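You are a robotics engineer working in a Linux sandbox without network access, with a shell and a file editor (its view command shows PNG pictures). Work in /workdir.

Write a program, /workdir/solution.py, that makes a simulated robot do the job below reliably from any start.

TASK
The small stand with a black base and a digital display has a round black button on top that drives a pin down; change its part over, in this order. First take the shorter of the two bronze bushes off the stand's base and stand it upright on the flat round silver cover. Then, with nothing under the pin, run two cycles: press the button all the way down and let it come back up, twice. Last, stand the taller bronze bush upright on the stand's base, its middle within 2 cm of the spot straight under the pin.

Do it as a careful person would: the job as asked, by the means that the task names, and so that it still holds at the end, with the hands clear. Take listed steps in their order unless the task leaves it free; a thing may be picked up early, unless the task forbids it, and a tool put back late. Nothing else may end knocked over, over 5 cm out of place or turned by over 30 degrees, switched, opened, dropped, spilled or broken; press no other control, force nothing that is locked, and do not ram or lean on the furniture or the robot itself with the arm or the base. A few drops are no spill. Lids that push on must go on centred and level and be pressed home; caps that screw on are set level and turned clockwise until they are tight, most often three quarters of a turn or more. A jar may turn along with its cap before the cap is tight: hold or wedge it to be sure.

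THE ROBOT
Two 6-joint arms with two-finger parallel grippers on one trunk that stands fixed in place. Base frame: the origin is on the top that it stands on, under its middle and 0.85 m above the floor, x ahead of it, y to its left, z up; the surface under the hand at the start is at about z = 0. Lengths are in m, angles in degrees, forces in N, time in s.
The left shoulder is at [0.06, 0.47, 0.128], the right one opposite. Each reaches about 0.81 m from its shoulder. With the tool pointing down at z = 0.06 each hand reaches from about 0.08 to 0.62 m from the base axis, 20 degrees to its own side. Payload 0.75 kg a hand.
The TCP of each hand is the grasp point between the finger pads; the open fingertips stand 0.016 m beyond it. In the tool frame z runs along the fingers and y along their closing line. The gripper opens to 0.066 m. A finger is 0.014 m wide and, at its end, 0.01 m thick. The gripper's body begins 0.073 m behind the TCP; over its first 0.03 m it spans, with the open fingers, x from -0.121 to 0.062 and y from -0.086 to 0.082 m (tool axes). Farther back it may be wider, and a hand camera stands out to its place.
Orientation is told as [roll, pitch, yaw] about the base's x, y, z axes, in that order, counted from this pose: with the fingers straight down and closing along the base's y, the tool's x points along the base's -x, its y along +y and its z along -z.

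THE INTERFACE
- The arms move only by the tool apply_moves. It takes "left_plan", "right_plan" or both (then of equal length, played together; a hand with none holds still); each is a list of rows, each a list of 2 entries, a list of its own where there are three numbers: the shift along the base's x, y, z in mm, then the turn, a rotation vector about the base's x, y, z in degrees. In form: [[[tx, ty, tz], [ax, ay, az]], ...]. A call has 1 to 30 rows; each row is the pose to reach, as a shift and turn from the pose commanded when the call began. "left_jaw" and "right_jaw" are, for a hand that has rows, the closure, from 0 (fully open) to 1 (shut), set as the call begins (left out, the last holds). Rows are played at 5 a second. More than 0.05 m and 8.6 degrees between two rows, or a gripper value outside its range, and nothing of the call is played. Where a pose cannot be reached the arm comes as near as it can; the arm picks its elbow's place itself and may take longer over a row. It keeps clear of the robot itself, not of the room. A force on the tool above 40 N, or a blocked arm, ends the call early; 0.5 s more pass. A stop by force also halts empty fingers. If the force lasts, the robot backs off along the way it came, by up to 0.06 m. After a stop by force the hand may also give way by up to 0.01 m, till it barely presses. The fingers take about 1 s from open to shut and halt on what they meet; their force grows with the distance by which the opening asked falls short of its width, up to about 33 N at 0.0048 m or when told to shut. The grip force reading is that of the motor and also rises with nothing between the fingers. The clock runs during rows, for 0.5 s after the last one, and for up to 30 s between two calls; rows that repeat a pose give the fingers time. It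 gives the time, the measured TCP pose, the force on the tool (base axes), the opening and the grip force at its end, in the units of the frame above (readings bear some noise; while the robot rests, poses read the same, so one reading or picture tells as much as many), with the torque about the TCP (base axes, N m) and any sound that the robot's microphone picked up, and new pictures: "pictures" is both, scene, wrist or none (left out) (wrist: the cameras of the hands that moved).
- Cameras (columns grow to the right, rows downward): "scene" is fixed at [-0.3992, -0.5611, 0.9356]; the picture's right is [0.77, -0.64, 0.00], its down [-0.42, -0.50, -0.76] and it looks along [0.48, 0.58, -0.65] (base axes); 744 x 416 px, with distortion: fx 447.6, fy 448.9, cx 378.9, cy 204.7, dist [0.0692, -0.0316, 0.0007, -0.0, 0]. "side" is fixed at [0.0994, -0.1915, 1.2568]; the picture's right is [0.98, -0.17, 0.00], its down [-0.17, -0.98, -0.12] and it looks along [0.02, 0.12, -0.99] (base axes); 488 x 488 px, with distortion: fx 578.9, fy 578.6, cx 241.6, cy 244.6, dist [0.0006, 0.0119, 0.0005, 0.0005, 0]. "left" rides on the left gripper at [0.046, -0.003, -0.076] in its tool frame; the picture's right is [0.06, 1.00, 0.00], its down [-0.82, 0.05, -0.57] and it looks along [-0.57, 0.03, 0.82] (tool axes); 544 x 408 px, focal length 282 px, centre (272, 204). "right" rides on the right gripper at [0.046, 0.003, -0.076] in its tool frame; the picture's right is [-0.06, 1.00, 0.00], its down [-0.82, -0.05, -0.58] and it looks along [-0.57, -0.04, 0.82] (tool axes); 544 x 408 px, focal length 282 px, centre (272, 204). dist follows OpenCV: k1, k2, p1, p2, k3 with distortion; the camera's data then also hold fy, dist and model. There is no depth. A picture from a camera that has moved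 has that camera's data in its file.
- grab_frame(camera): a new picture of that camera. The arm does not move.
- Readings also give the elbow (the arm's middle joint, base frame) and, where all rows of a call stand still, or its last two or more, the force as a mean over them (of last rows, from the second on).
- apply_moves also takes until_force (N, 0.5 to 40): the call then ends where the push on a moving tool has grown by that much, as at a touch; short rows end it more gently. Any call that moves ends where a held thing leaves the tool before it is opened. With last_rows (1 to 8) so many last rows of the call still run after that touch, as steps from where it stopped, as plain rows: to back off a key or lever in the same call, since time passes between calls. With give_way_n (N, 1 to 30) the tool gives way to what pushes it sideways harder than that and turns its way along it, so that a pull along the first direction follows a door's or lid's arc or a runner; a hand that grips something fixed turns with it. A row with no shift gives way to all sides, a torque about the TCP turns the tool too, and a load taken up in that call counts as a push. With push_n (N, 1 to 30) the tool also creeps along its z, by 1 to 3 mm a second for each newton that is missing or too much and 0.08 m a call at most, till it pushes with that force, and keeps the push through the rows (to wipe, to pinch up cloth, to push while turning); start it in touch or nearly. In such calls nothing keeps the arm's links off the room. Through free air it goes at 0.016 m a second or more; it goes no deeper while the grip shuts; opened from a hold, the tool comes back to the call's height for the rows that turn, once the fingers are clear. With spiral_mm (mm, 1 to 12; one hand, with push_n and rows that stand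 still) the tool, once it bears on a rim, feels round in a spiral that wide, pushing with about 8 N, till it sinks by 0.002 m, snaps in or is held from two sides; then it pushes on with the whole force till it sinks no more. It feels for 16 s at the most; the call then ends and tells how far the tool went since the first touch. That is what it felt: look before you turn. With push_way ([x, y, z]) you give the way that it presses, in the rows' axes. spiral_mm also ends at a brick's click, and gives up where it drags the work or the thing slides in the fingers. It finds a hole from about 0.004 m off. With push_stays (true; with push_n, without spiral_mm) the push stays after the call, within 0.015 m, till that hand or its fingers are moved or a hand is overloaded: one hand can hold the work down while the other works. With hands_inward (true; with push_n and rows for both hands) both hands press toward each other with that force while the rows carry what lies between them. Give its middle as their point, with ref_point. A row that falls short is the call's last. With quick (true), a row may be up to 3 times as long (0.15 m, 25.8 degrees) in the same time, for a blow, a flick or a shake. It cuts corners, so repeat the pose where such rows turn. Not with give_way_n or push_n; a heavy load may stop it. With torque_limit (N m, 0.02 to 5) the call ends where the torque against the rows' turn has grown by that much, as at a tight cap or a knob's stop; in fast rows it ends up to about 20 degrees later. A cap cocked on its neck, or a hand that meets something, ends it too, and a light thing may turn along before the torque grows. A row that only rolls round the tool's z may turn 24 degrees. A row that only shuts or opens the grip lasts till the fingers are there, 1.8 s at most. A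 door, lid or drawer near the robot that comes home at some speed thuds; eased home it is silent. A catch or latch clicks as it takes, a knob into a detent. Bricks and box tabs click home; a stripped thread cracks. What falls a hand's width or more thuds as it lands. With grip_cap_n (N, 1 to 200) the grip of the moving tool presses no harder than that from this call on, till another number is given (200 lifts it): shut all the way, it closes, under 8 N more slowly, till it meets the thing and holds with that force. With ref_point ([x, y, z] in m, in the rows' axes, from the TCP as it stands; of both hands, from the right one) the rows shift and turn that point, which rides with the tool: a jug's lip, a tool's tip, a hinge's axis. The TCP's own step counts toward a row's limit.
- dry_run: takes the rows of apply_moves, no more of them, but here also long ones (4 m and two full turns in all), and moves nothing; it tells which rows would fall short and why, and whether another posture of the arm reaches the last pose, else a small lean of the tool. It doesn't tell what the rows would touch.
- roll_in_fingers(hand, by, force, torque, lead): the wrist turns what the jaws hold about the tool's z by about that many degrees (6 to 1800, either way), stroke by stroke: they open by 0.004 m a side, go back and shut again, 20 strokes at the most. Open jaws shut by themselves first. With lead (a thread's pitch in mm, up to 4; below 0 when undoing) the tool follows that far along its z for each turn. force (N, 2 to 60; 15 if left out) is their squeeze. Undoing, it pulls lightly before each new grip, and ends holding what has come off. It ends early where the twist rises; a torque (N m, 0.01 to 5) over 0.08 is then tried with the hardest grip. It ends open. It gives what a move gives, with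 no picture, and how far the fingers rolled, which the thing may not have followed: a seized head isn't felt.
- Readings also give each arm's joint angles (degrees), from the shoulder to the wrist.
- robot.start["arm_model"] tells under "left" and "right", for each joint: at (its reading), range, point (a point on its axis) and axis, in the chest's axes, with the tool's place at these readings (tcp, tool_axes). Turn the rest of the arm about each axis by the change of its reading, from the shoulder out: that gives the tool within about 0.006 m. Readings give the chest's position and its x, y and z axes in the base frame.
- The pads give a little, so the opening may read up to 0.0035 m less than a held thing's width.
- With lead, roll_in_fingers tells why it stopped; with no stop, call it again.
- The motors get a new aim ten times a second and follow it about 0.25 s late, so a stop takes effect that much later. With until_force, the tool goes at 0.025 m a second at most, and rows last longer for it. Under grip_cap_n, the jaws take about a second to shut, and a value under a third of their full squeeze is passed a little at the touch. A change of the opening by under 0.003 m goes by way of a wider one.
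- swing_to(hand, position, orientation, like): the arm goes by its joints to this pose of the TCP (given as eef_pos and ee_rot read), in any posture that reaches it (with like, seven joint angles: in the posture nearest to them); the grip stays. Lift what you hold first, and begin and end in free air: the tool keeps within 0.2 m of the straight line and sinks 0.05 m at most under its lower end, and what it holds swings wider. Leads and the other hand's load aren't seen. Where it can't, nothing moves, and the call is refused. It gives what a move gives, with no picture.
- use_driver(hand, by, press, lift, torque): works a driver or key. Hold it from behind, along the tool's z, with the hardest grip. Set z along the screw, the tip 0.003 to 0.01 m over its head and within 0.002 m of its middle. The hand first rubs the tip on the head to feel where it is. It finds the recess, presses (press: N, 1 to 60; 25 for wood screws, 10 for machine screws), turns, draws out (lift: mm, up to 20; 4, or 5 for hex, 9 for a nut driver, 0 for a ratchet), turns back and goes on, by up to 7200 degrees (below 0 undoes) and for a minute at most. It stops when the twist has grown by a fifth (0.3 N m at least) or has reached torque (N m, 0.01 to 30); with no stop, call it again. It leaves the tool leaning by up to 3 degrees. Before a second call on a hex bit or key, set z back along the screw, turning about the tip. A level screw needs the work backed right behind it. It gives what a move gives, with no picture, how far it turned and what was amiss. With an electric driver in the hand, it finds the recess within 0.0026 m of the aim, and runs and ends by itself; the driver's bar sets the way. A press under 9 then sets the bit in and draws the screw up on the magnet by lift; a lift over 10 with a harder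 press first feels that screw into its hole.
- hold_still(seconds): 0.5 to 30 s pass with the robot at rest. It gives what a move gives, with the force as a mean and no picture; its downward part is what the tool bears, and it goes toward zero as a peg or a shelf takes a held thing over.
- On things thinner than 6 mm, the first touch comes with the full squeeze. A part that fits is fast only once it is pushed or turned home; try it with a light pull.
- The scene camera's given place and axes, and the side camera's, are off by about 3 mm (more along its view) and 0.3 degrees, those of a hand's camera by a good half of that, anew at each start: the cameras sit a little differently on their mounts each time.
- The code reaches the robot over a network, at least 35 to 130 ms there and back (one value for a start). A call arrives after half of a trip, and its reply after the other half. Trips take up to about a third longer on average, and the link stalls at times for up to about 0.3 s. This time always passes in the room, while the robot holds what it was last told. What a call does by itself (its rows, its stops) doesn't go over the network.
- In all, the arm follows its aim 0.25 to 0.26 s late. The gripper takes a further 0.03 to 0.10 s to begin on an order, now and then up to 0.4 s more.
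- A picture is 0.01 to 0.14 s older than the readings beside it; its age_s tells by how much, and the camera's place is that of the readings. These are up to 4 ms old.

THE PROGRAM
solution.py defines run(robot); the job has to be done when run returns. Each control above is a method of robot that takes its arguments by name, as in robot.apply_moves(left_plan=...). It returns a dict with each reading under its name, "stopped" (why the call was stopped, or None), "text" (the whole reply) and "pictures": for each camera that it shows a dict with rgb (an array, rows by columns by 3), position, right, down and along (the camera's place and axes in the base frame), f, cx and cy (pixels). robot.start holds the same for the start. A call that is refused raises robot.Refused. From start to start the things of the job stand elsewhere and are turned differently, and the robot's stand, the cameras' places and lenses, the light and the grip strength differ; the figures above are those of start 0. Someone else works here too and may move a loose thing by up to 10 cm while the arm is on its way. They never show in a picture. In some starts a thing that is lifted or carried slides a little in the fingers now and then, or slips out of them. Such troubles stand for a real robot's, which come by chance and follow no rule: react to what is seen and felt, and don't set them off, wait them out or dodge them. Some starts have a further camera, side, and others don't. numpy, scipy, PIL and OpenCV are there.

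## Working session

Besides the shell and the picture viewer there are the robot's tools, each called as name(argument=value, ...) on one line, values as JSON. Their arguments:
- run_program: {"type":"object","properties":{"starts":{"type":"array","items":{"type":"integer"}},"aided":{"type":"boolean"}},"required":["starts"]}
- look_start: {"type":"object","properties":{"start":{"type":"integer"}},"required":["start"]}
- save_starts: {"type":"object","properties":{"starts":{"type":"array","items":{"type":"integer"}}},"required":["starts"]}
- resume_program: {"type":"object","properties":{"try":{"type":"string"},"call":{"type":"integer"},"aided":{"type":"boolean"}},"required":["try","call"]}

Start 0 reads:
time_s: 0.0
left_eef_pos: [0.3, 0.4705, 0.3262]
left_ee_rot: [-0.1, 0.3, 0.0]
left_ft_force: [-0.1, 0.8, -1.0]
left_torque: [-0.01, 0.01, 0.0]
left_opening: 0.0661
left_grip_force: 0.0
left_joint angles: [-0.1, -19.3, 0.0, 90.9, 0.1, 108.9, -0.2]
left_elbow: [0.0184, 0.4699, 0.4328]
right_eef_pos: [0.3001, -0.4704, 0.326]
right_ee_rot: [-0.1, 0.5, 0.2]
right_ft_force: [0.0, 0.2, 0.1]
right_torque: [-0.01, -0.07, -0.04]
right_opening: 0.0662
right_grip_force: 0.1
right_joint angles: [0.0, -19.3, 0.0, 90.8, -0.1, 108.9, -0.2]
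right_elbow: [0.016, -0.4701, 0.4335]
chest position: [0.0002, -0.0001, 0.128]
chest axes: [[1.0, 0.0, 0.0], [0.0, 1.0, 0.0], [0.0, 0.0, 1.0]]
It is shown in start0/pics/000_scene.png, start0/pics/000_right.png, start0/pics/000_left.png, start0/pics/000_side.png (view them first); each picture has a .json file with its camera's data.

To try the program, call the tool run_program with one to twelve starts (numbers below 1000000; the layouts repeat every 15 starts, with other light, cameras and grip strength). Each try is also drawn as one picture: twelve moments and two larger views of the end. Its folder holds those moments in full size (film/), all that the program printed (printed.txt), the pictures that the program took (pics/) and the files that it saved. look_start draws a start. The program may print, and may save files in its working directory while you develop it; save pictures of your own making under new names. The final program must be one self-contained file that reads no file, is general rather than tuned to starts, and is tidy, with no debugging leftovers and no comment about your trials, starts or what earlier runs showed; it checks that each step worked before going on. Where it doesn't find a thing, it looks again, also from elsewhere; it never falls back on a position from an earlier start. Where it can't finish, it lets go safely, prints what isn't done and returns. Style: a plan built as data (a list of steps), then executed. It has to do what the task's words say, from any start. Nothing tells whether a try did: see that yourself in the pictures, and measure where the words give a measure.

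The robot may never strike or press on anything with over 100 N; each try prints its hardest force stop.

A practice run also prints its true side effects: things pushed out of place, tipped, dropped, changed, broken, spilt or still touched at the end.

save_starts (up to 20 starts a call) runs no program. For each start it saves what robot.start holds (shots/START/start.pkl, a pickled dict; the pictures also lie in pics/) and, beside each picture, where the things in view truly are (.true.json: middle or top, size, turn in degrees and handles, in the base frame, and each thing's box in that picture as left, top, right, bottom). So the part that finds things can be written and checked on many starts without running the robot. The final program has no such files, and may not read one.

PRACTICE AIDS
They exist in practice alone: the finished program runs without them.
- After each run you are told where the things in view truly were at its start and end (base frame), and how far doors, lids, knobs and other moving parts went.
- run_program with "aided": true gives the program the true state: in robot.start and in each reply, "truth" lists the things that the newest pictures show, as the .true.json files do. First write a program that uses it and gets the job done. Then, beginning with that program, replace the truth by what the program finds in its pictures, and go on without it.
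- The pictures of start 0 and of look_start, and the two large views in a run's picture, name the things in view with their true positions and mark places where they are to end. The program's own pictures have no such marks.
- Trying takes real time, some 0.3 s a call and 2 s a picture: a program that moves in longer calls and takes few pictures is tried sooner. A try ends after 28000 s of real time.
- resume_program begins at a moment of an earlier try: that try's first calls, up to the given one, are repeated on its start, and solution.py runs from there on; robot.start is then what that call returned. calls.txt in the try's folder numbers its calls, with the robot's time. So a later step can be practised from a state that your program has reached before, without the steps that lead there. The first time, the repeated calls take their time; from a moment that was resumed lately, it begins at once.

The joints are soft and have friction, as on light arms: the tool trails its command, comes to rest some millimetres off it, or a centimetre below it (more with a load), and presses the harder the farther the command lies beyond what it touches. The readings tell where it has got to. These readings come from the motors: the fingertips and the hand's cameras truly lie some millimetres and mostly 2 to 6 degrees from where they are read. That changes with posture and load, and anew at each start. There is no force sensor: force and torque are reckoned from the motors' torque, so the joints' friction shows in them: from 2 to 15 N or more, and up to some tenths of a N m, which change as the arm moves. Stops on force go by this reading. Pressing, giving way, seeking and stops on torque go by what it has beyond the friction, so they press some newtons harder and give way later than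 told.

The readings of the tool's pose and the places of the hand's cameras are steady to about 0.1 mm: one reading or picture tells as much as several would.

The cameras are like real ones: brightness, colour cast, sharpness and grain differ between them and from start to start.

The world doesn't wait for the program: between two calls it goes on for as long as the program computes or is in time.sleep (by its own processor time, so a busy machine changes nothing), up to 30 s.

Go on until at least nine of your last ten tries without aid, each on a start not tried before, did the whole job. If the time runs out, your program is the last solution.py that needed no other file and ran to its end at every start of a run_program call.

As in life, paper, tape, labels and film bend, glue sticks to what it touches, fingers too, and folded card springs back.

```bash
cd /workdir; ls -laR . | head -50; for f in start0/pics/*.json; do echo $f; cat $f; echo; done; nproc; python3 -V; python3 -c "import cv2, numpy, scipy; print(cv2.__version__, numpy.__version__, scipy.__version__)"
```

```text
.:
total 16
drwxr-xr-x  4 agent agent 4096 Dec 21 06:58 .
drwxr-xr-x 22 root  root  4096 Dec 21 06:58 ..
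drwxr-xr-x  2 agent agent 4096 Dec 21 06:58 pics
drwxr-xr-x  3 agent agent 4096 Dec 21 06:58 start0

./pics:
total 8
drwxr-xr-x 2 agent agent 4096 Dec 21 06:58 .
drwxr-xr-x 4 agent agent 4096 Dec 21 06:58 ..

./start0:
total 12
drwxr-xr-x 3 agent agent 4096 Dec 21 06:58 .
drwxr-xr-x 4 agent agent 4096 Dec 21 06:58 ..
drwxr-xr-x 2 agent agent 4096 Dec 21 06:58 pics

./start0/pics:
total 1328
drwxr-xr-x 2 agent agent   4096 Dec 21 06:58 .
drwxr-xr-x 3 agent agent   4096 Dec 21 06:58 ..
-rw-r--r-- 1 agent agent    197 Jan  1  1970 000_left.json
-rw-r--r-- 1 agent agent 271549 Jan  1  1970 000_left.png
-rw-r--r-- 1 agent agent    200 Jan  1  1970 000_right.json
-rw-r--r-- 1 agent agent 273452 Jan  1  1970 000_right.png
-rw-r--r-- 1 agent agent    274 Jan  1  1970 000_scene.json
-rw-r--r-- 1 agent agent 451561 Jan  1  1970 000_scene.png
-rw-r--r-- 1 agent agent    275 Jan  1  1970 000_side.json
-rw-r--r-- 1 agent agent 331370 Jan  1  1970 000_side.png
start0/pics/000_left.json
{"position": [0.2536, 0.4677, 0.4027], "right": [-0.0592, 0.9982, -0.0008], "down": [0.8192, 0.049, 0.5714], "along": [0.5705, 0.0332, -0.8206], "f": 282.4, "cx": 272.0, "cy": 204.0, "age_s": 0.03}
start0/pics/000_right.json
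{"position": [0.2549, -0.4675, 0.4026], "right": [0.0573, 0.9984, -0.003], "down": [0.8206, -0.0453, 0.5697], "along": [0.5687, -0.0351, -0.8218], "f": 282.4, "cx": 272.0, "cy": 204.0, "age_s": 0.042}
start0/pics/000_scene.json
{"position": [-0.3992, -0.5611, 0.9356], "right": [0.7684, -0.64, 0.0], "down": [-0.4192, -0.5032, -0.7557], "along": [0.4837, 0.5807, -0.6549], "f": 447.6, "cx": 378.9, "cy": 204.7, "fy": 448.9, "dist": [0.0692, -0.0316, 0.0007, -0.0, 0], "model": "radial", "age_s": 0.077}
start0/pics/000_side.json
{"position": [0.0994, -0.1915, 1.2568], "right": [0.985, -0.1727, 0.0], "down": [-0.1715, -0.9779, -0.1195], "along": [0.0206, 0.1177, -0.9928], "f": 578.9, "cx": 241.6, "cy": 244.6, "fy": 578.6, "dist": [0.0006, 0.0119, 0.0005, 0.0005, 0], "model": "radial", "age_s": 0.087}
2
Python 3.13.15
4.12.0 2.3.5 1.16.1
```

View /workdir/start0/pics/000_scene.png

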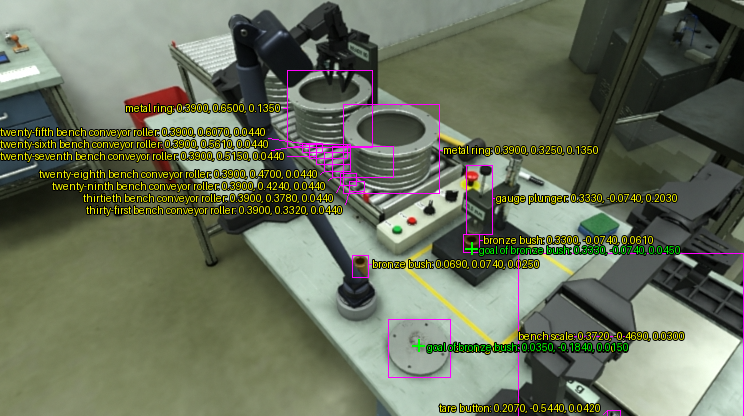

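View /workdir/start0/pics/000_right.png

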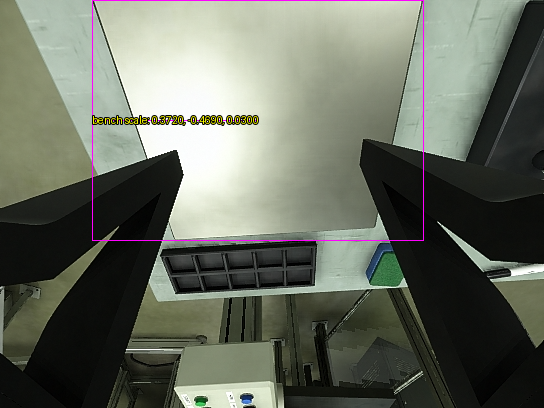

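View /workdir/start0/pics/000_left.png

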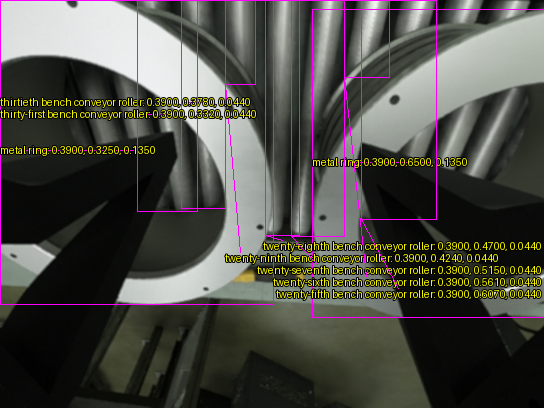

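View /workdir/start0/pics/000_side.png

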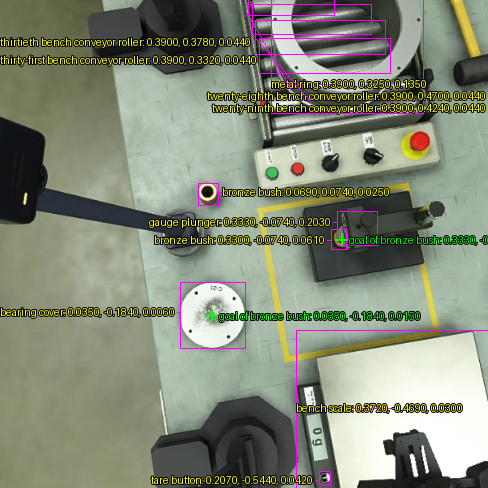

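save_starts(starts=[0,1,2,3,4,5,6,7,8,9,10,11,12,13,14,15,16,17,18,19])

```text
shots/0: start.pkl, pics/000_scene.true.json, pics/000_right.true.json, pics/000_left.true.json, pics/000_side.true.json
shots/1: start.pkl, pics/000_scene.true.json, pics/000_right.true.json, pics/000_left.true.json, pics/000_side.true.json
shots/2: start.pkl, pics/000_scene.true.json, pics/000_right.true.json, pics/000_left.true.json, pics/000_side.true.json
shots/3: start.pkl, pics/000_scene.true.json, pics/000_right.true.json, pics/000_left.true.json, pics/000_side.true.json
shots/4: start.pkl, pics/000_scene.true.json, pics/000_right.true.json, pics/000_left.true.json, pics/000_side.true.json
shots/5: start.pkl, pics/000_scene.true.json, pics/000_right.true.json, pics/000_left.true.json, pics/000_side.true.json
shots/6: start.pkl, pics/000_scene.true.json, pics/000_right.true.json, pics/000_left.true.json, pics/000_side.true.json
shots/7: start.pkl, pics/000_scene.true.json, pics/000_right.true.json, pics/000_left.true.json, pics/000_side.true.json
shots/8: start.pkl, pics/000_scene.true.json, pics/000_right.true.json, pics/000_left.true.json, pics/000_side.true.json
shots/9: start.pkl, pics/000_scene.true.json, pics/000_right.true.json, pics/000_left.true.json, pics/000_side.true.json
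shots/10: start.pkl, pics/000_scene.true.json, pics/000_right.true.json, pics/000_left.true.json, pics/000_side.true.json
shots/11: start.pkl, pics/000_scene.true.json, pics/000_right.true.json, pics/000_left.true.json, pics/000_side.true.json
shots/12: start.pkl, pics/000_scene.true.json, pics/000_right.true.json, pics/000_left.true.json, pics/000_side.true.json
shots/13: start.pkl, pics/000_scene.true.json, pics/000_right.true.json, pics/000_left.true.json, pics/000_side.true.json
shots/14: start.pkl, pics/000_scene.true.json, pics/000_right.true.json, pics/000_left.true.json, pics/000_side.true.json
shots/15: start.pkl, pics/000_scene.true.json, pics/000_right.true.json, pics/000_left.true.json, pics/000_side.true.json
shots/16: start.pkl, pics/000_scene.true.json, pics/000_right.true.json, pics/000_left.true.json, pics/000_side.true.json
shots/17: start.pkl, pics/000_scene.true.json, pics/000_right.true.json, pics/000_left.true.json, pics/000_side.true.json
shots/18: start.pkl, pics/000_scene.true.json, pics/000_right.true.json, pics/000_left.true.json, pics/000_side.true.json
shots/19: start.pkl, pics/000_scene.true.json, pics/000_right.true.json, pics/000_left.true.json, pics/000_side.true.json
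```

```bash
cd /workdir; ls shots/0 shots/0/pics; cat shots/0/pics/000_scene.true.json; echo; cat shots/0/pics/000_side.true.json; echo; python3 -c "
import pickle, numpy as np
s=pickle.load(open('shots/0/start.pkl','rb'))
for k,v in s.items():
    if k=='pictures':
        for c,p in v.items(): print(c,{a:(b if a!='rgb' else b.shape) for a,b in p.items()})
    else: print(k,repr(v))
"
```

```text
shots/0:
pics
start.pkl

shots/0/pics:
000_left.json
000_left.png
000_left.true.json
000_right.json
000_right.png
000_right.true.json
000_scene.json
000_scene.png
000_scene.true.json
000_side.json
000_side.png
000_side.true.json
{"time_s": 0.0, "things": [{"name": "bronze bush", "centre": [0.33, -0.074, 0.061], "size": [0.04, 0.038, 0.032], "yaw": -90.0, "tilt": 0, "foot_top_z": [0.045, 0.077], "box": [463, 234, 479, 252]}, {"name": "bearing cover", "centre": [0.035, -0.184, 0.006], "size": [0.14, 0.14, 0.012], "yaw": 162.0, "tilt": 0, "foot_top_z": [0.0, 0.012], "box": [388, 319, 450, 377]}, {"name": "gauge plunger", "centre": [0.333, -0.074, 0.203], "handles": [[0.333, -0.074, 0.308]], "moves": "slides", "axis": [0.0, 0.0, -1.0], "now": -0.0, "shut_open": [0.0, 0.07], "box": [466, 165, 492, 234]}, {"name": "bronze bush", "centre": [0.069, 0.074, 0.025], "size": [0.04, 0.038, 0.05], "yaw": 87.0, "tilt": 0, "foot_top_z": [0.0, 0.05], "box": [352, 255, 368, 277]}, {"name": "gauge table", "top": [0.333, -0.074, 0.045], "size": [0.06, 0.06], "yaw": 180.0}, {"name": "metal ring", "centre": [0.39, 0.325, 0.135], "size": [0.292, 0.292, 0.15], "yaw": -100.0, "tilt": 0, "foot_top_z": [0.06, 0.21], "box": [343, 104, 439, 193]}, {"name": "metal ring", "centre": [0.39, 0.65, 0.135], "size": [0.292, 0.292, 0.15], "yaw": -86.0, "tilt": 0, "foot_top_z": [0.06, 0.21], "box": [287, 70, 372,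 147]}, {"name": "twenty-eighth bench conveyor roller", "centre": [0.39, 0.47, 0.044], "moves": "turns", "axis": [1.0, 0.0, 0.0], "pivot": [0.39, 0.47, 0.044], "now": 0.0, "shut_open": [0.0, 360.0], "box": [324, 152, 350, 171]}, {"name": "twenty-ninth bench conveyor roller", "centre": [0.39, 0.424, 0.044], "moves": "turns", "axis": [1.0, 0.0, 0.0], "pivot": [0.39, 0.424, 0.044], "now": -0.0, "shut_open": [0.0, 360.0], "box": [332, 146, 393, 177]}, {"name": "twenty-seventh bench conveyor roller", "centre": [0.39, 0.515, 0.044], "moves": "turns", "axis": [1.0, 0.0, 0.0], "pivot": [0.39, 0.515, 0.044], "now": 0.0, "shut_open": [0.0, 360.0], "box": [316, 144, 350, 164]}, {"name": "bench scale", "centre": [0.372, -0.469, 0.03], "size": [0.33, 0.375, 0.06], "yaw": -90.0, "tilt": 0, "foot_top_z": [0.0, 0.06], "box": [518, 253, 743, 422]}, {"name": "thirtieth bench conveyor roller", "centre": [0.39, 0.378, 0.044], "moves": "turns", "axis": [1.0, 0.0, 0.0], "pivot": [0.39, 0.378, 0.044], "now": -0.0, "shut_open": [0.0, 360.0], "box": [340, 173, 356, 185]}, {"name": "twenty-sixth bench conveyor roller", "centre": [0.39, 0.561, 0.044], "moves": "turns", "axis": [1.0, 0.0, 0.0], "pivot": [0.39, 0.561, 0.044], "now": 0.0, "shut_open": [0.0, 360.0], "box": [309, 144, 347, 158]}, {"name": "tare button", "centre": [0.207, -0.544, 0.042], "handles": [[0.207, -0.544, 0.043]], "moves": "slides", "axis": [0.0, 0.0, -1.0], "now": -0.0, "shut_open": [0.0, 0.002], "box": [607, 410, 620, 420]}, {"name": "thirty-first bench conveyor roller", "centre": [0.39, 0.332, 0.044], "moves": "turns", "axis": [1.0, 0.0, 0.0], "pivot": [0.39, 0.332, 0.044], "now": -0.0, "shut_open": [0.0, 360.0], "box": [349, 181, 364, 191]}, {"name": "twenty-fifth bench conveyor roller", "centre": [0.39, 0.607, 0.044], "moves":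 "turns", "axis": [1.0, 0.0, 0.0], "pivot": [0.39, 0.607, 0.044], "now": 0.0, "shut_open": [0.0, 360.0], "box": [302, 143, 322, 152]}]}
{"time_s": 0.0, "things": [{"name": "bronze bush", "centre": [0.33, -0.074, 0.061], "size": [0.04, 0.038, 0.032], "yaw": -90.0, "tilt": 0, "foot_top_z": [0.045, 0.077], "box": [331, 229, 346, 249]}, {"name": "bearing cover", "centre": [0.035, -0.184, 0.006], "size": [0.14, 0.14, 0.012], "yaw": 162.0, "tilt": 0, "foot_top_z": [0.0, 0.012], "box": [180, 282, 245, 348]}, {"name": "gauge plunger", "centre": [0.333, -0.074, 0.203], "handles": [[0.333, -0.074, 0.308]], "moves": "slides", "axis": [0.0, 0.0, -1.0], "now": -0.0, "shut_open": [0.0, 0.07], "box": [337, 211, 377, 245]}, {"name": "bronze bush", "centre": [0.069, 0.074, 0.025], "size": [0.04, 0.038, 0.05], "yaw": 87.0, "tilt": 0, "foot_top_z": [0.0, 0.05], "box": [198, 183, 218, 205]}, {"name": "gauge table", "top": [0.333, -0.074, 0.045], "size": [0.06, 0.06], "yaw": 180.0}, {"name": "metal ring", "centre": [0.39, 0.325, 0.135], "size": [0.292, 0.292, 0.15], "yaw": -100.0, "tilt": 0, "foot_top_z": [0.06, 0.21], "box": [271, -2, 423, 113]}, {"name": "metal ring", "centre": [0.39, 0.65, 0.135], "size": [0.292, 0.292, 0.15], "yaw": -86.0, "tilt": 0, "foot_top_z": [0.06, 0.21]}, {"name": "twenty-eighth bench conveyor roller", "centre": [0.39, 0.47, 0.044], "moves": "turns", "axis": [1.0, 0.0, 0.0], "pivot": [0.39, 0.47, 0.044], "now": 0.0, "shut_open": [0.0, 360.0], "box": [248, -2, 334, 15]}, {"name": "twenty-ninth bench conveyor roller", "centre": [0.39, 0.424, 0.044], "moves": "turns", "axis": [1.0, 0.0, 0.0], "pivot": [0.39, 0.424, 0.044], "now": -0.0, "shut_open": [0.0, 360.0], "box": [252, 4, 371, 34]}, {"name": "twenty-seventh bench conveyor roller", "centre": [0.39, 0.515, 0.044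], "moves": "turns", "axis": [1.0, 0.0, 0.0], "pivot": [0.39, 0.515, 0.044], "now": 0.0, "shut_open": [0.0, 360.0]}, {"name": "bench scale", "centre": [0.372, -0.469, 0.03], "size": [0.33, 0.375, 0.06], "yaw": -90.0, "tilt": 0, "foot_top_z": [0.0, 0.06], "box": [296, 330, 489, 492]}, {"name": "thirtieth bench conveyor roller", "centre": [0.39, 0.378, 0.044], "moves": "turns", "axis": [1.0, 0.0, 0.0], "pivot": [0.39, 0.378, 0.044], "now": -0.0, "shut_open": [0.0, 360.0], "box": [255, 20, 385, 54]}, {"name": "twenty-sixth bench conveyor roller", "centre": [0.39, 0.561, 0.044], "moves": "turns", "axis": [1.0, 0.0, 0.0], "pivot": [0.39, 0.561, 0.044], "now": 0.0, "shut_open": [0.0, 360.0]}, {"name": "tare button", "centre": [0.207, -0.544, 0.042], "handles": [[0.207, -0.544, 0.043]], "moves": "slides", "axis": [0.0, 0.0, -1.0], "now": -0.0, "shut_open": [0.0, 0.002], "box": [319, 471, 330, 484]}, {"name": "thirty-first bench conveyor roller", "centre": [0.39, 0.332, 0.044], "moves": "turns", "axis": [1.0, 0.0, 0.0], "pivot": [0.39, 0.332, 0.044], "now": -0.0, "shut_open": [0.0, 360.0], "box": [259, 38, 390, 73]}, {"name": "twenty-fifth bench conveyor roller", "centre": [0.39, 0.607, 0.044], "moves": "turns", "axis": [1.0, 0.0, 0.0], "pivot": [0.39, 0.607, 0.044], "now": 0.0, "shut_open": [0.0, 360.0]}]}
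stopped None
text 'time_s: 0.0\nleft_eef_pos: [0.3, 0.4705, 0.3262]\nleft_ee_rot: [-0.1, 0.3, 0.0]\nleft_ft_force: [-0.1, 0.8, -1.0]\nleft_torque: [-0.01, 0.01, 0.0]\nleft_opening: 0.0661\nleft_grip_force: 0.0\nleft_joint angles: [-0.1, -19.3, 0.0, 90.9, 0.1, 108.9, -0.2]\nleft_elbow: [0.0184, 0.4699, 0.4328]\nright_eef_pos: [0.3001, -0.4704, 0.326]\nright_ee_rot: [-0.1, 0.5, 0.2]\nright_ft_force: [0.0, 0.2, 0.1]\nright_torque: [-0.01, -0.07, -0.04]\nright_opening: 0.0662\nright_grip_force: 0.1\nright_joint angles: [0.0, -19.3, 0.0, 90.8, -0.1, 108.9, -0.2]\nright_elbow: [0.016, -0.4701, 0.4335]\nchest position: [0.0002, -0.0001, 0.128]\nchest axes: [[1.0, 0.0, 0.0], [0.0, 1.0, 0.0], [0.0, 0.0, 1.0]]'
time_s 0.0
left_eef_pos [0.3, 0.4705, 0.3262]
left_ee_rot [-0.1, 0.3, 0.0]
left_ft_force [-0.1, 0.8, -1.0]
left_torque [-0.01, 0.01, 0.0]
left_opening 0.0661
left_grip_force 0.0
left_joint angles [-0.1, -19.3, 0.0, 90.9, 0.1, 108.9, -0.2]
left_elbow [0.0184, 0.4699, 0.4328]
right_eef_pos [0.3001, -0.4704, 0.326]
right_ee_rot [-0.1, 0.5, 0.2]
right_ft_force [0.0, 0.2, 0.1]
right_torque [-0.01, -0.07, -0.04]
right_opening 0.0662
right_grip_force 0.1
right_joint angles [0.0, -19.3, 0.0, 90.8, -0.1, 108.9, -0.2]
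right_elbow [0.016, -0.4701, 0.4335]
chest position [0.0002, -0.0001, 0.128]
chest axes [[1.0, 0.0, 0.0], [0.0, 1.0, 0.0], [0.0, 0.0, 1.0]]
scene {'position': array([-0.3992, -0.5611,  0.9356]), 'right': array([ 0.7684, -0.64  ,  0.    ]), 'down': array([-0.4192, -0.5032, -0.7557]), 'along': array([ 0.4837,  0.5807, -0.6549]), 'f': 447.6, 'cx': 378.9, 'cy': 204.7, 'fy': 448.9, 'dist': array([ 0.0692, -0.0316,  0.0007, -0.    ,  0.    ]), 'model': 'radial', 'age_s': 0.077, 'rgb': (416, 744, 3)}
right {'position': array([ 0.2549, -0.4675,  0.4026]), 'right': array([ 0.0573,  0.9984, -0.003 ]), 'down': array([ 0.8206, -0.0453,  0.5697]), 'along': array([ 0.5687, -0.0351, -0.8218]), 'f': 282.4, 'cx': 272.0, 'cy': 204.0, 'age_s': 0.042, 'rgb': (408, 544, 3)}
left {'position': array([0.2536, 0.4677, 0.4027]), 'right': array([-5.920e-02,  9.982e-01, -8.000e-04]), 'down': array([0.8192, 0.049 , 0.5714]), 'along': array([ 0.5705,  0.0332, -0.8206]), 'f': 282.4, 'cx': 272.0, 'cy': 204.0, 'age_s': 0.03, 'rgb': (408, 544, 3)}
side {'position': array([ 0.0994, -0.1915,  1.2568]), 'right': array([ 0.985 , -0.1727,  0.    ]), 'down': array([-0.1715, -0.9779, -0.1195]), 'along': array([ 0.0206,  0.1177, -0.9928]), 'f': 578.9, 'cx': 241.6, 'cy': 244.6, 'fy': 578.6, 'dist': array([0.0006, 0.0119, 0.0005, 0.0005, 0.    ]), 'model': 'radial', 'age_s': 0.087, 'rgb': (488, 488, 3)}
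arm_model {'left': {'at': [-0.14, -19.34, 0.0, 90.85, 0.06, 108.87, -0.18], 'range': [[-175.0, 175.0], [-104.0, 70.0], [0.0, 0.0], [2.0, 178.0], [-175.0, 175.0], [-105.0, 126.0], [-175.0, 175.0]], 'point': [[0.06, 0.47, -0.048], [0.06, 0.47, 0.0], [0.06, 0.47, 0.0], [0.0169, 0.4699, 0.3028], [0.2065, 0.4704, 0.3662], [0.3014, 0.4706, 0.3979], [0.3007, 0.4705, 0.2932]], 'axis': [[0.0, 0.0, -1.0], [-0.0025, 1.0, 0.0], [0.0, 0.0, 0.0], [-0.0025, 1.0, 0.0], [-0.9484, -0.0024, -0.317], [-0.0022, 1.0, -0.0009], [0.0068, 0.001, 1.0]], 'slides': [False, False, False, False, False, False, False], 'tcp': [0.3001, 0.4704, 0.1982], 'tool_axes': [[-1.0, 0.0002, 0.006], [0.0002, 1.0, -0.001], [-0.006, -0.001, -1.0]]}, 'right': {'at': [0.05, -19.26, 0.0, 90.84, -0.14, 108.92, -0.19], 'range': [[-175.0, 175.0], [-104.0, 70.0], [0.0, 0.0], [2.0, 178.0], [-175.0, 175.0], [-105.0, 126.0], [-175.0, 175.0]], 'point': [[0.06, -0.47, -0.048], [0.06, -0.47, 0.0], [0.06, -0.47, 0.0], [0.0173, -0.47, 0.3029], [0.207, -0.4699, 0.3661], [0.3019, -0.4698, 0.3977], [0.301, -0.47, 0.2929]], 'axis': [[0.0, 0.0, 1.0], [-0.0008, 1.0, 0.0], [0.0, 0.0, 0.0], [-0.0008, 1.0, 0.0], [0.9488, 0.0008, 0.3159], [-0.0001, 1.0, -0.0024], [-0.0087, -0.0024, -1.0]], 'slides': [False, False, False, False, False, False, False], 'tcp': [0.3002, -0.4703, 0.1979], 'tool_axes': [[-1.0, -0.0026, 0.0079], [-0.0026, 1.0, -0.0023], [-0.0079, -0.0024, -1.0]]}}
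```

```bash
cd /workdir; mkdir -p dev; cat > dev/tab.py <<'E'
import pickle, json, numpy as np, sys, os, glob
for s in sorted(int(os.path.basename(d)) for d in glob.glob('shots/*')):
    st=pickle.load(open(f'shots/{s}/start.pkl','rb'))
    T={}
    seen=set()
    out=[]
    for cam in st['pictures']:
        t=json.load(open(f'shots/{s}/pics/000_{cam}.true.json'))['things']
        for x in t:
            if any(k in x['name'] for k in ['bush','cover','gauge']):
                key=(x['name'],tuple(x.get('centre',x.get('top'))))
                if key in seen: continue
                seen.add(key); out.append(x)
    print(s, list(st['pictures']), np.round(st['pictures']['scene']['position'],2), st['pictures']['scene']['rgb'].shape, st['left_eef_pos'], st['right_eef_pos'], st['chest position'])
    for x in out: print('    ',x['name'],x.get('centre',x.get('top')),x.get('size'),x.get('yaw'),x.get('handles'),x.get('shut_open'))
E
python3 dev/tab.py
```

```text
0 ['scene', 'right', 'left', 'side'] [-0.4  -0.56  0.94] (416, 744, 3) [0.3, 0.4705, 0.3262] [0.3001, -0.4704, 0.326] [0.0002, -0.0001, 0.128]
     bronze bush [0.33, -0.074, 0.061] [0.04, 0.038, 0.032] -90.0 None None
     bearing cover [0.035, -0.184, 0.006] [0.14, 0.14, 0.012] 162.0 None None
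     gauge plunger [0.333, -0.074, 0.203] None None [[0.333, -0.074, 0.308]] [0.0, 0.07]
     bronze bush [0.069, 0.074, 0.025] [0.04, 0.038, 0.05] 87.0 None None
     gauge table [0.333, -0.074, 0.045] [0.06, 0.06] 180.0 None None
1 ['scene', 'right', 'left', 'side'] [-0.36 -0.21  1.06] (416, 744, 3) [0.3004, 0.4702, 0.326] [0.3005, -0.47, 0.3261] [0.0004, 0.0001, 0.1278]
     bronze bush [0.33, -0.284, 0.061] [0.04, 0.038, 0.032] -90.0 None None
     bearing cover [0.152, -0.283, 0.006] [0.14, 0.14, 0.012] -146.0 None None
     gauge plunger [0.333, -0.284, 0.203] None None [[0.333, -0.284, 0.308]] [0.0, 0.07]
     bronze bush [0.135, -0.099, 0.025] [0.04, 0.038, 0.05] -42.0 None None
     gauge table [0.333, -0.284, 0.045] [0.06, 0.06] 180.0 None None
     height gauge [0.38, -0.284, 0.143] [0.16, 0.23, 0.285] -90.0 None None
2 ['scene', 'right', 'left', 'side'] [-0.57 -0.28  0.87] (416, 744, 3) [0.3003, 0.4702, 0.3257] [0.3007, -0.47, 0.3264] [0.0001, 0.0001, 0.1281]
     bronze bush [0.368, -0.14, 0.061] [0.04, 0.038, 0.032] -90.0 None None
     bearing cover [0.093, -0.244, 0.006] [0.14, 0.14, 0.012] 179.0 None None
     gauge plunger [0.371, -0.14, 0.203] None None [[0.371, -0.14, 0.308]] [0.0, 0.07]
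     bronze bush [0.173, -0.089, 0.025] [0.04, 0.038, 0.05] 82.0 None None
     gauge table [0.371, -0.14, 0.045] [0.06, 0.06] 180.0 None None
3 ['scene', 'right', 'left', 'side'] [-0.37 -0.47  1.01] (416, 744, 3) [0.3004, 0.4699, 0.3258] [0.3005, -0.4699, 0.326] [-0.0001, 0.0001, 0.128]
     bronze bush [0.33, -0.065, 0.061] [0.04, 0.038, 0.032] -90.0 None None
     bearing cover [0.117, -0.171, 0.006] [0.14, 0.14, 0.012] -9.0 None None
     gauge plunger [0.333, -0.065, 0.203] None None [[0.333, -0.065, 0.308]] [0.0, 0.07]
     bronze bush [0.061, 0.137, 0.025] [0.04, 0.038, 0.05] -2.0 None None
     gauge table [0.333, -0.065, 0.045] [0.06, 0.06] 180.0 None None
4 ['scene', 'right', 'left', 'side'] [-0.47 -0.21  0.99] (416, 744, 3) [0.3001, 0.4691, 0.3262] [0.3006, -0.47, 0.3259] [-0.0001, -0.0, 0.1279]
     bronze bush [0.33, -0.115, 0.061] [0.04, 0.038, 0.032] -90.0 None None
     bearing cover [0.162, -0.206, 0.006] [0.14, 0.14, 0.012] 169.0 None None
     gauge plunger [0.333, -0.115, 0.203] None None [[0.333, -0.115, 0.308]] [0.0, 0.07]
     bronze bush [0.091, -0.074, 0.025] [0.04, 0.038, 0.05] -2.0 None None
     gauge table [0.333, -0.115, 0.045] [0.06, 0.06] 180.0 None None
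5 ['scene', 'right', 'left', 'side'] [-0.66 -0.33  0.81] (416, 744, 3) [0.3006, 0.47, 0.326] [0.3003, -0.4702, 0.326] [0.0001, 0.0002, 0.128]
     bronze bush [0.33, -0.088, 0.061] [0.04, 0.038, 0.032] -90.0 None None
     bearing cover [0.048, -0.237, 0.006] [0.14, 0.14, 0.012] -129.0 None None
     gauge plunger [0.333, -0.088, 0.203] None None [[0.333, -0.088, 0.308]] [0.0, 0.07]
     bronze bush [0.151, -0.005, 0.025] [0.04, 0.038, 0.05] 81.0 None None
     gauge table [0.333, -0.088, 0.045] [0.06, 0.06] 180.0 None None
6 ['scene', 'right', 'left', 'side'] [-0.31  0.6   0.89] (416, 744, 3) [0.3006, 0.4693, 0.3261] [0.3004, -0.47, 0.3261] [-0.0001, -0.0002, 0.128]
     bronze bush [0.33, 0.073, 0.061] [0.04, 0.038, 0.032] -90.0 None None
     bearing cover [0.151, 0.032, 0.006] [0.14, 0.14, 0.012] -12.0 None None
     gauge plunger [0.333, 0.073, 0.203] None None [[0.333, 0.073, 0.308]] [0.0, 0.07]
     bronze bush [0.054, 0.165, 0.025] [0.04, 0.038, 0.05] -176.0 None None
     gauge table [0.333, 0.073, 0.045] [0.06, 0.06] 180.0 None None
7 ['scene', 'right', 'left', 'side'] [-0.66 -1.01  1.45] (416, 744, 3) [0.3007, 0.4693, 0.3263] [0.3006, -0.4701, 0.3262] [-0.0001, -0.0001, 0.1279]
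     bronze bush [0.33, -0.05, 0.061] [0.04, 0.038, 0.032] -90.0 None None
     bearing cover [0.093, -0.175, 0.006] [0.14, 0.14, 0.012] -161.0 None None
     gauge plunger [0.333, -0.05, 0.203] None None [[0.333, -0.05, 0.308]] [0.0, 0.07]
     bronze bush [0.117, 0.087, 0.025] [0.04, 0.038, 0.05] 23.0 None None
     gauge table [0.333, -0.05, 0.045] [0.06, 0.06] 180.0 None None
8 ['scene', 'right', 'left', 'side'] [-0.41 -0.26  1.08] (416, 744, 3) [0.3003, 0.4691, 0.3261] [0.3006, -0.4696, 0.3262] [0.0, -0.0, 0.128]
     bronze bush [0.33, -0.13, 0.061] [0.04, 0.038, 0.032] -90.0 None None
     bearing cover [0.044, -0.251, 0.006] [0.14, 0.14, 0.012] -99.0 None None
     gauge plunger [0.333, -0.13, 0.203] None None [[0.333, -0.13, 0.308]] [0.0, 0.07]
     bronze bush [0.071, -0.055, 0.025] [0.04, 0.038, 0.05] -3.0 None None
     gauge table [0.333, -0.13, 0.045] [0.06, 0.06] 180.0 None None
9 ['scene', 'right', 'left', 'side'] [-0.56 -0.53  1.29] (416, 744, 3) [0.3, 0.4691, 0.3262] [0.3006, -0.4698, 0.326] [-0.0003, -0.0001, 0.1282]
     bronze bush [0.33, -0.17, 0.061] [0.04, 0.038, 0.032] -90.0 None None
     bearing cover [0.088, -0.186, 0.006] [0.14, 0.14, 0.012] 175.0 None None
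     gauge plunger [0.333, -0.17, 0.203] None None [[0.333, -0.17, 0.308]] [0.0, 0.07]
     bronze bush [0.127, -0.069, 0.025] [0.04, 0.038, 0.05] -48.0 None None
     gauge table [0.333, -0.17, 0.045] [0.06, 0.06] 180.0 None None
10 ['scene', 'right', 'left', 'side'] [-0.36 -0.45  1.01] (416, 744, 3) [0.3008, 0.4692, 0.3258] [0.3, -0.4695, 0.3266] [-0.0, -0.0001, 0.1279]
     bronze bush [0.33, -0.176, 0.061] [0.04, 0.038, 0.032] -90.0 None None
     bearing cover [0.067, -0.271, 0.006] [0.14, 0.14, 0.012] 159.0 None None
     gauge plunger [0.333, -0.176, 0.203] None None [[0.333, -0.176, 0.308]] [0.0, 0.07]
     bronze bush [0.052, -0.101, 0.025] [0.04, 0.038, 0.05] 56.0 None None
     gauge table [0.333, -0.176, 0.045] [0.06, 0.06] 180.0 None None
11 ['scene', 'right', 'left', 'side'] [-0.41 -0.66  0.79] (416, 744, 3) [0.3006, 0.4695, 0.326] [0.3003, -0.47, 0.3262] [-0.0, 0.0002, 0.1281]
     bronze bush [0.33, -0.073, 0.061] [0.04, 0.038, 0.032] -90.0 None None
     bearing cover [0.066, -0.289, 0.006] [0.14, 0.14, 0.012] 172.0 None None
     gauge plunger [0.333, -0.073, 0.203] None None [[0.333, -0.073, 0.308]] [0.0, 0.07]
     bronze bush [0.156, -0.005, 0.025] [0.04, 0.038, 0.05] 106.0 None None
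     gauge table [0.333, -0.073, 0.045] [0.06, 0.06] 180.0 None None
12 ['scene', 'right', 'left', 'side'] [-0.78 -0.38  1.21] (416, 744, 3) [0.3002, 0.4694, 0.3257] [0.3005, -0.4698, 0.326] [-0.0, -0.0001, 0.128]
     bronze bush [0.33, -0.125, 0.061] [0.04, 0.038, 0.032] -90.0 None None
     bearing cover [0.065, -0.165, 0.006] [0.14, 0.14, 0.012] -133.0 None None
     gauge plunger [0.333, -0.125, 0.203] None None [[0.333, -0.125, 0.308]] [0.0, 0.07]
     bronze bush [0.098, 0.049, 0.025] [0.04, 0.038, 0.05] 141.0 None None
     gauge table [0.333, -0.125, 0.045] [0.06, 0.06] 180.0 None None
13 ['scene', 'right', 'left', 'side'] [-0.42 -0.59  0.84] (416, 744, 3) [0.3004, 0.4699, 0.3262] [0.3006, -0.4699, 0.3263] [0.0001, 0.0, 0.128]
     bronze bush [0.33, -0.029, 0.061] [0.04, 0.038, 0.032] -90.0 None None
     bearing cover [0.108, -0.133, 0.006] [0.14, 0.14, 0.012] -170.0 None None
     gauge plunger [0.333, -0.029, 0.203] None None [[0.333, -0.029, 0.308]] [0.0, 0.07]
     bronze bush [0.138, 0.192, 0.025] [0.04, 0.038, 0.05] 26.0 None None
     gauge table [0.333, -0.029, 0.045] [0.06, 0.06] 180.0 None None
14 ['scene', 'right', 'left', 'side'] [-0.36 -0.26  1.08] (416, 744, 3) [0.3001, 0.469, 0.3263] [0.3004, -0.4702, 0.3264] [0.0002, 0.0, 0.128]
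     bronze bush [0.33, -0.185, 0.061] [0.04, 0.038, 0.032] -90.0 None None
     bearing cover [0.109, -0.218, 0.006] [0.14, 0.14, 0.012] -134.0 None None
     gauge plunger [0.333, -0.185, 0.203] None None [[0.333, -0.185, 0.308]] [0.0, 0.07]
     bronze bush [0.161, -0.061, 0.025] [0.04, 0.038, 0.05] -112.0 None None
     gauge table [0.333, -0.185, 0.045] [0.06, 0.06] 180.0 None None
15 ['scene', 'right', 'left', 'side'] [-0.66 -0.65  1.19] (416, 744, 3) [0.3, 0.4706, 0.3262] [0.3003, -0.4702, 0.326] [0.0, 0.0, 0.1279]
     bronze bush [0.33, -0.074, 0.061] [0.04, 0.038, 0.032] -90.0 None None
     bearing cover [0.035, -0.184, 0.006] [0.14, 0.14, 0.012] 162.0 None None
     gauge plunger [0.333, -0.074, 0.203] None None [[0.333, -0.074, 0.308]] [0.0, 0.07]
     bronze bush [0.069, 0.074, 0.025] [0.04, 0.038, 0.05] 87.0 None None
     gauge table [0.333, -0.074, 0.045] [0.06, 0.06] 180.0 None None
16 ['scene', 'right', 'left', 'side'] [-0.82 -0.18  1.13] (416, 744, 3) [0.3005, 0.4705, 0.326] [0.3005, -0.47, 0.3262] [0.0001, 0.0, 0.128]
     bronze bush [0.33, -0.284, 0.061] [0.04, 0.038, 0.032] -90.0 None None
     bearing cover [0.152, -0.283, 0.006] [0.14, 0.14, 0.012] -146.0 None None
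     gauge plunger [0.333, -0.284, 0.203] None None [[0.333, -0.284, 0.308]] [0.0, 0.07]
     bronze bush [0.135, -0.099, 0.025] [0.04, 0.038, 0.05] -42.0 None None
     gauge table [0.333, -0.284, 0.045] [0.06, 0.06] 180.0 None None
     height gauge [0.38, -0.284, 0.143] [0.16, 0.23, 0.285] -90.0 None None
17 ['scene', 'right', 'left', 'side'] [-0.56 -0.2   0.91] (416, 744, 3) [0.3003, 0.4702, 0.3259] [0.3007, -0.47, 0.3266] [0.0001, 0.0001, 0.128]
     bronze bush [0.368, -0.14, 0.061] [0.04, 0.038, 0.032] -90.0 None None
     bearing cover [0.093, -0.244, 0.006] [0.14, 0.14, 0.012] 179.0 None None
     gauge plunger [0.371, -0.14, 0.203] None None [[0.371, -0.14, 0.308]] [0.0, 0.07]
     bronze bush [0.173, -0.089, 0.025] [0.04, 0.038, 0.05] 82.0 None None
     gauge table [0.371, -0.14, 0.045] [0.06, 0.06] 180.0 None None
18 ['scene', 'right', 'left', 'side'] [-0.4   0.69  0.77] (416, 744, 3) [0.3004, 0.4699, 0.3255] [0.3006, -0.47, 0.3261] [-0.0, 0.0001, 0.1278]
     bronze bush [0.33, -0.065, 0.061] [0.04, 0.038, 0.032] -90.0 None None
     bearing cover [0.117, -0.171, 0.006] [0.14, 0.14, 0.012] -9.0 None None
     gauge plunger [0.333, -0.065, 0.203] None None [[0.333, -0.065, 0.308]] [0.0, 0.07]
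     bronze bush [0.061, 0.137, 0.025] [0.04, 0.038, 0.05] -2.0 None None
     gauge table [0.333, -0.065, 0.045] [0.06, 0.06] 180.0 None None
19 ['scene', 'right', 'left', 'side'] [-0.57 -0.47  1.27] (416, 744, 3) [0.3004, 0.4691, 0.3263] [0.3007, -0.47, 0.3261] [-0.0001, 0.0001, 0.1279]
     bronze bush [0.33, -0.115, 0.061] [0.04, 0.038, 0.032] -90.0 None None
     bearing cover [0.162, -0.206, 0.006] [0.14, 0.14, 0.012] 169.0 None None
     gauge plunger [0.333, -0.115, 0.203] None None [[0.333, -0.115, 0.308]] [0.0, 0.07]
     bronze bush [0.091, -0.074, 0.025] [0.04, 0.038, 0.05] -2.0 None None
     gauge table [0.333, -0.115, 0.045] [0.06, 0.06] 180.0 None None
```

```bash
cd /workdir; cat > dev/mont.py <<'E'
import cv2, numpy as np, sys
def mont(files,out,cols,scale=1.0):
    ims=[cv2.imread(f) for f in files]
    h=max(i.shape[0] for i in ims); w=max(i.shape[1] for i in ims)
    rows=(len(ims)+cols-1)//cols
    M=np.zeros((rows*h,cols*w,3),np.uint8)
    for k,i in enumerate(ims):
        M[k//cols*h:k//cols*h+i.shape[0],k%cols*w:k%cols*w+i.shape[1]]=i
    if scale!=1: M=cv2.resize(M,None,fx=scale,fy=scale,interpolation=cv2.INTER_CUBIC if scale>1 else cv2.INTER_AREA)
    cv2.imwrite(out,M)
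if __name__=='__main__':
    mont(sys.argv[4:],sys.argv[1],int(sys.argv[2]),float(sys.argv[3]))
E
python3 dev/mont.py dev/m1.png 2 1 shots/{0,1,2,3,4,5}/pics/000_scene.png;python3 dev/mont.py dev/m2.png 2 1 shots/{6,7,8,9,10,11}/pics/000_scene.png; python3 dev/mont.py dev/m3.png 3 1 shots/{0,1,2,3,4,5}/pics/000_side.png
```

```text
(no output)
```

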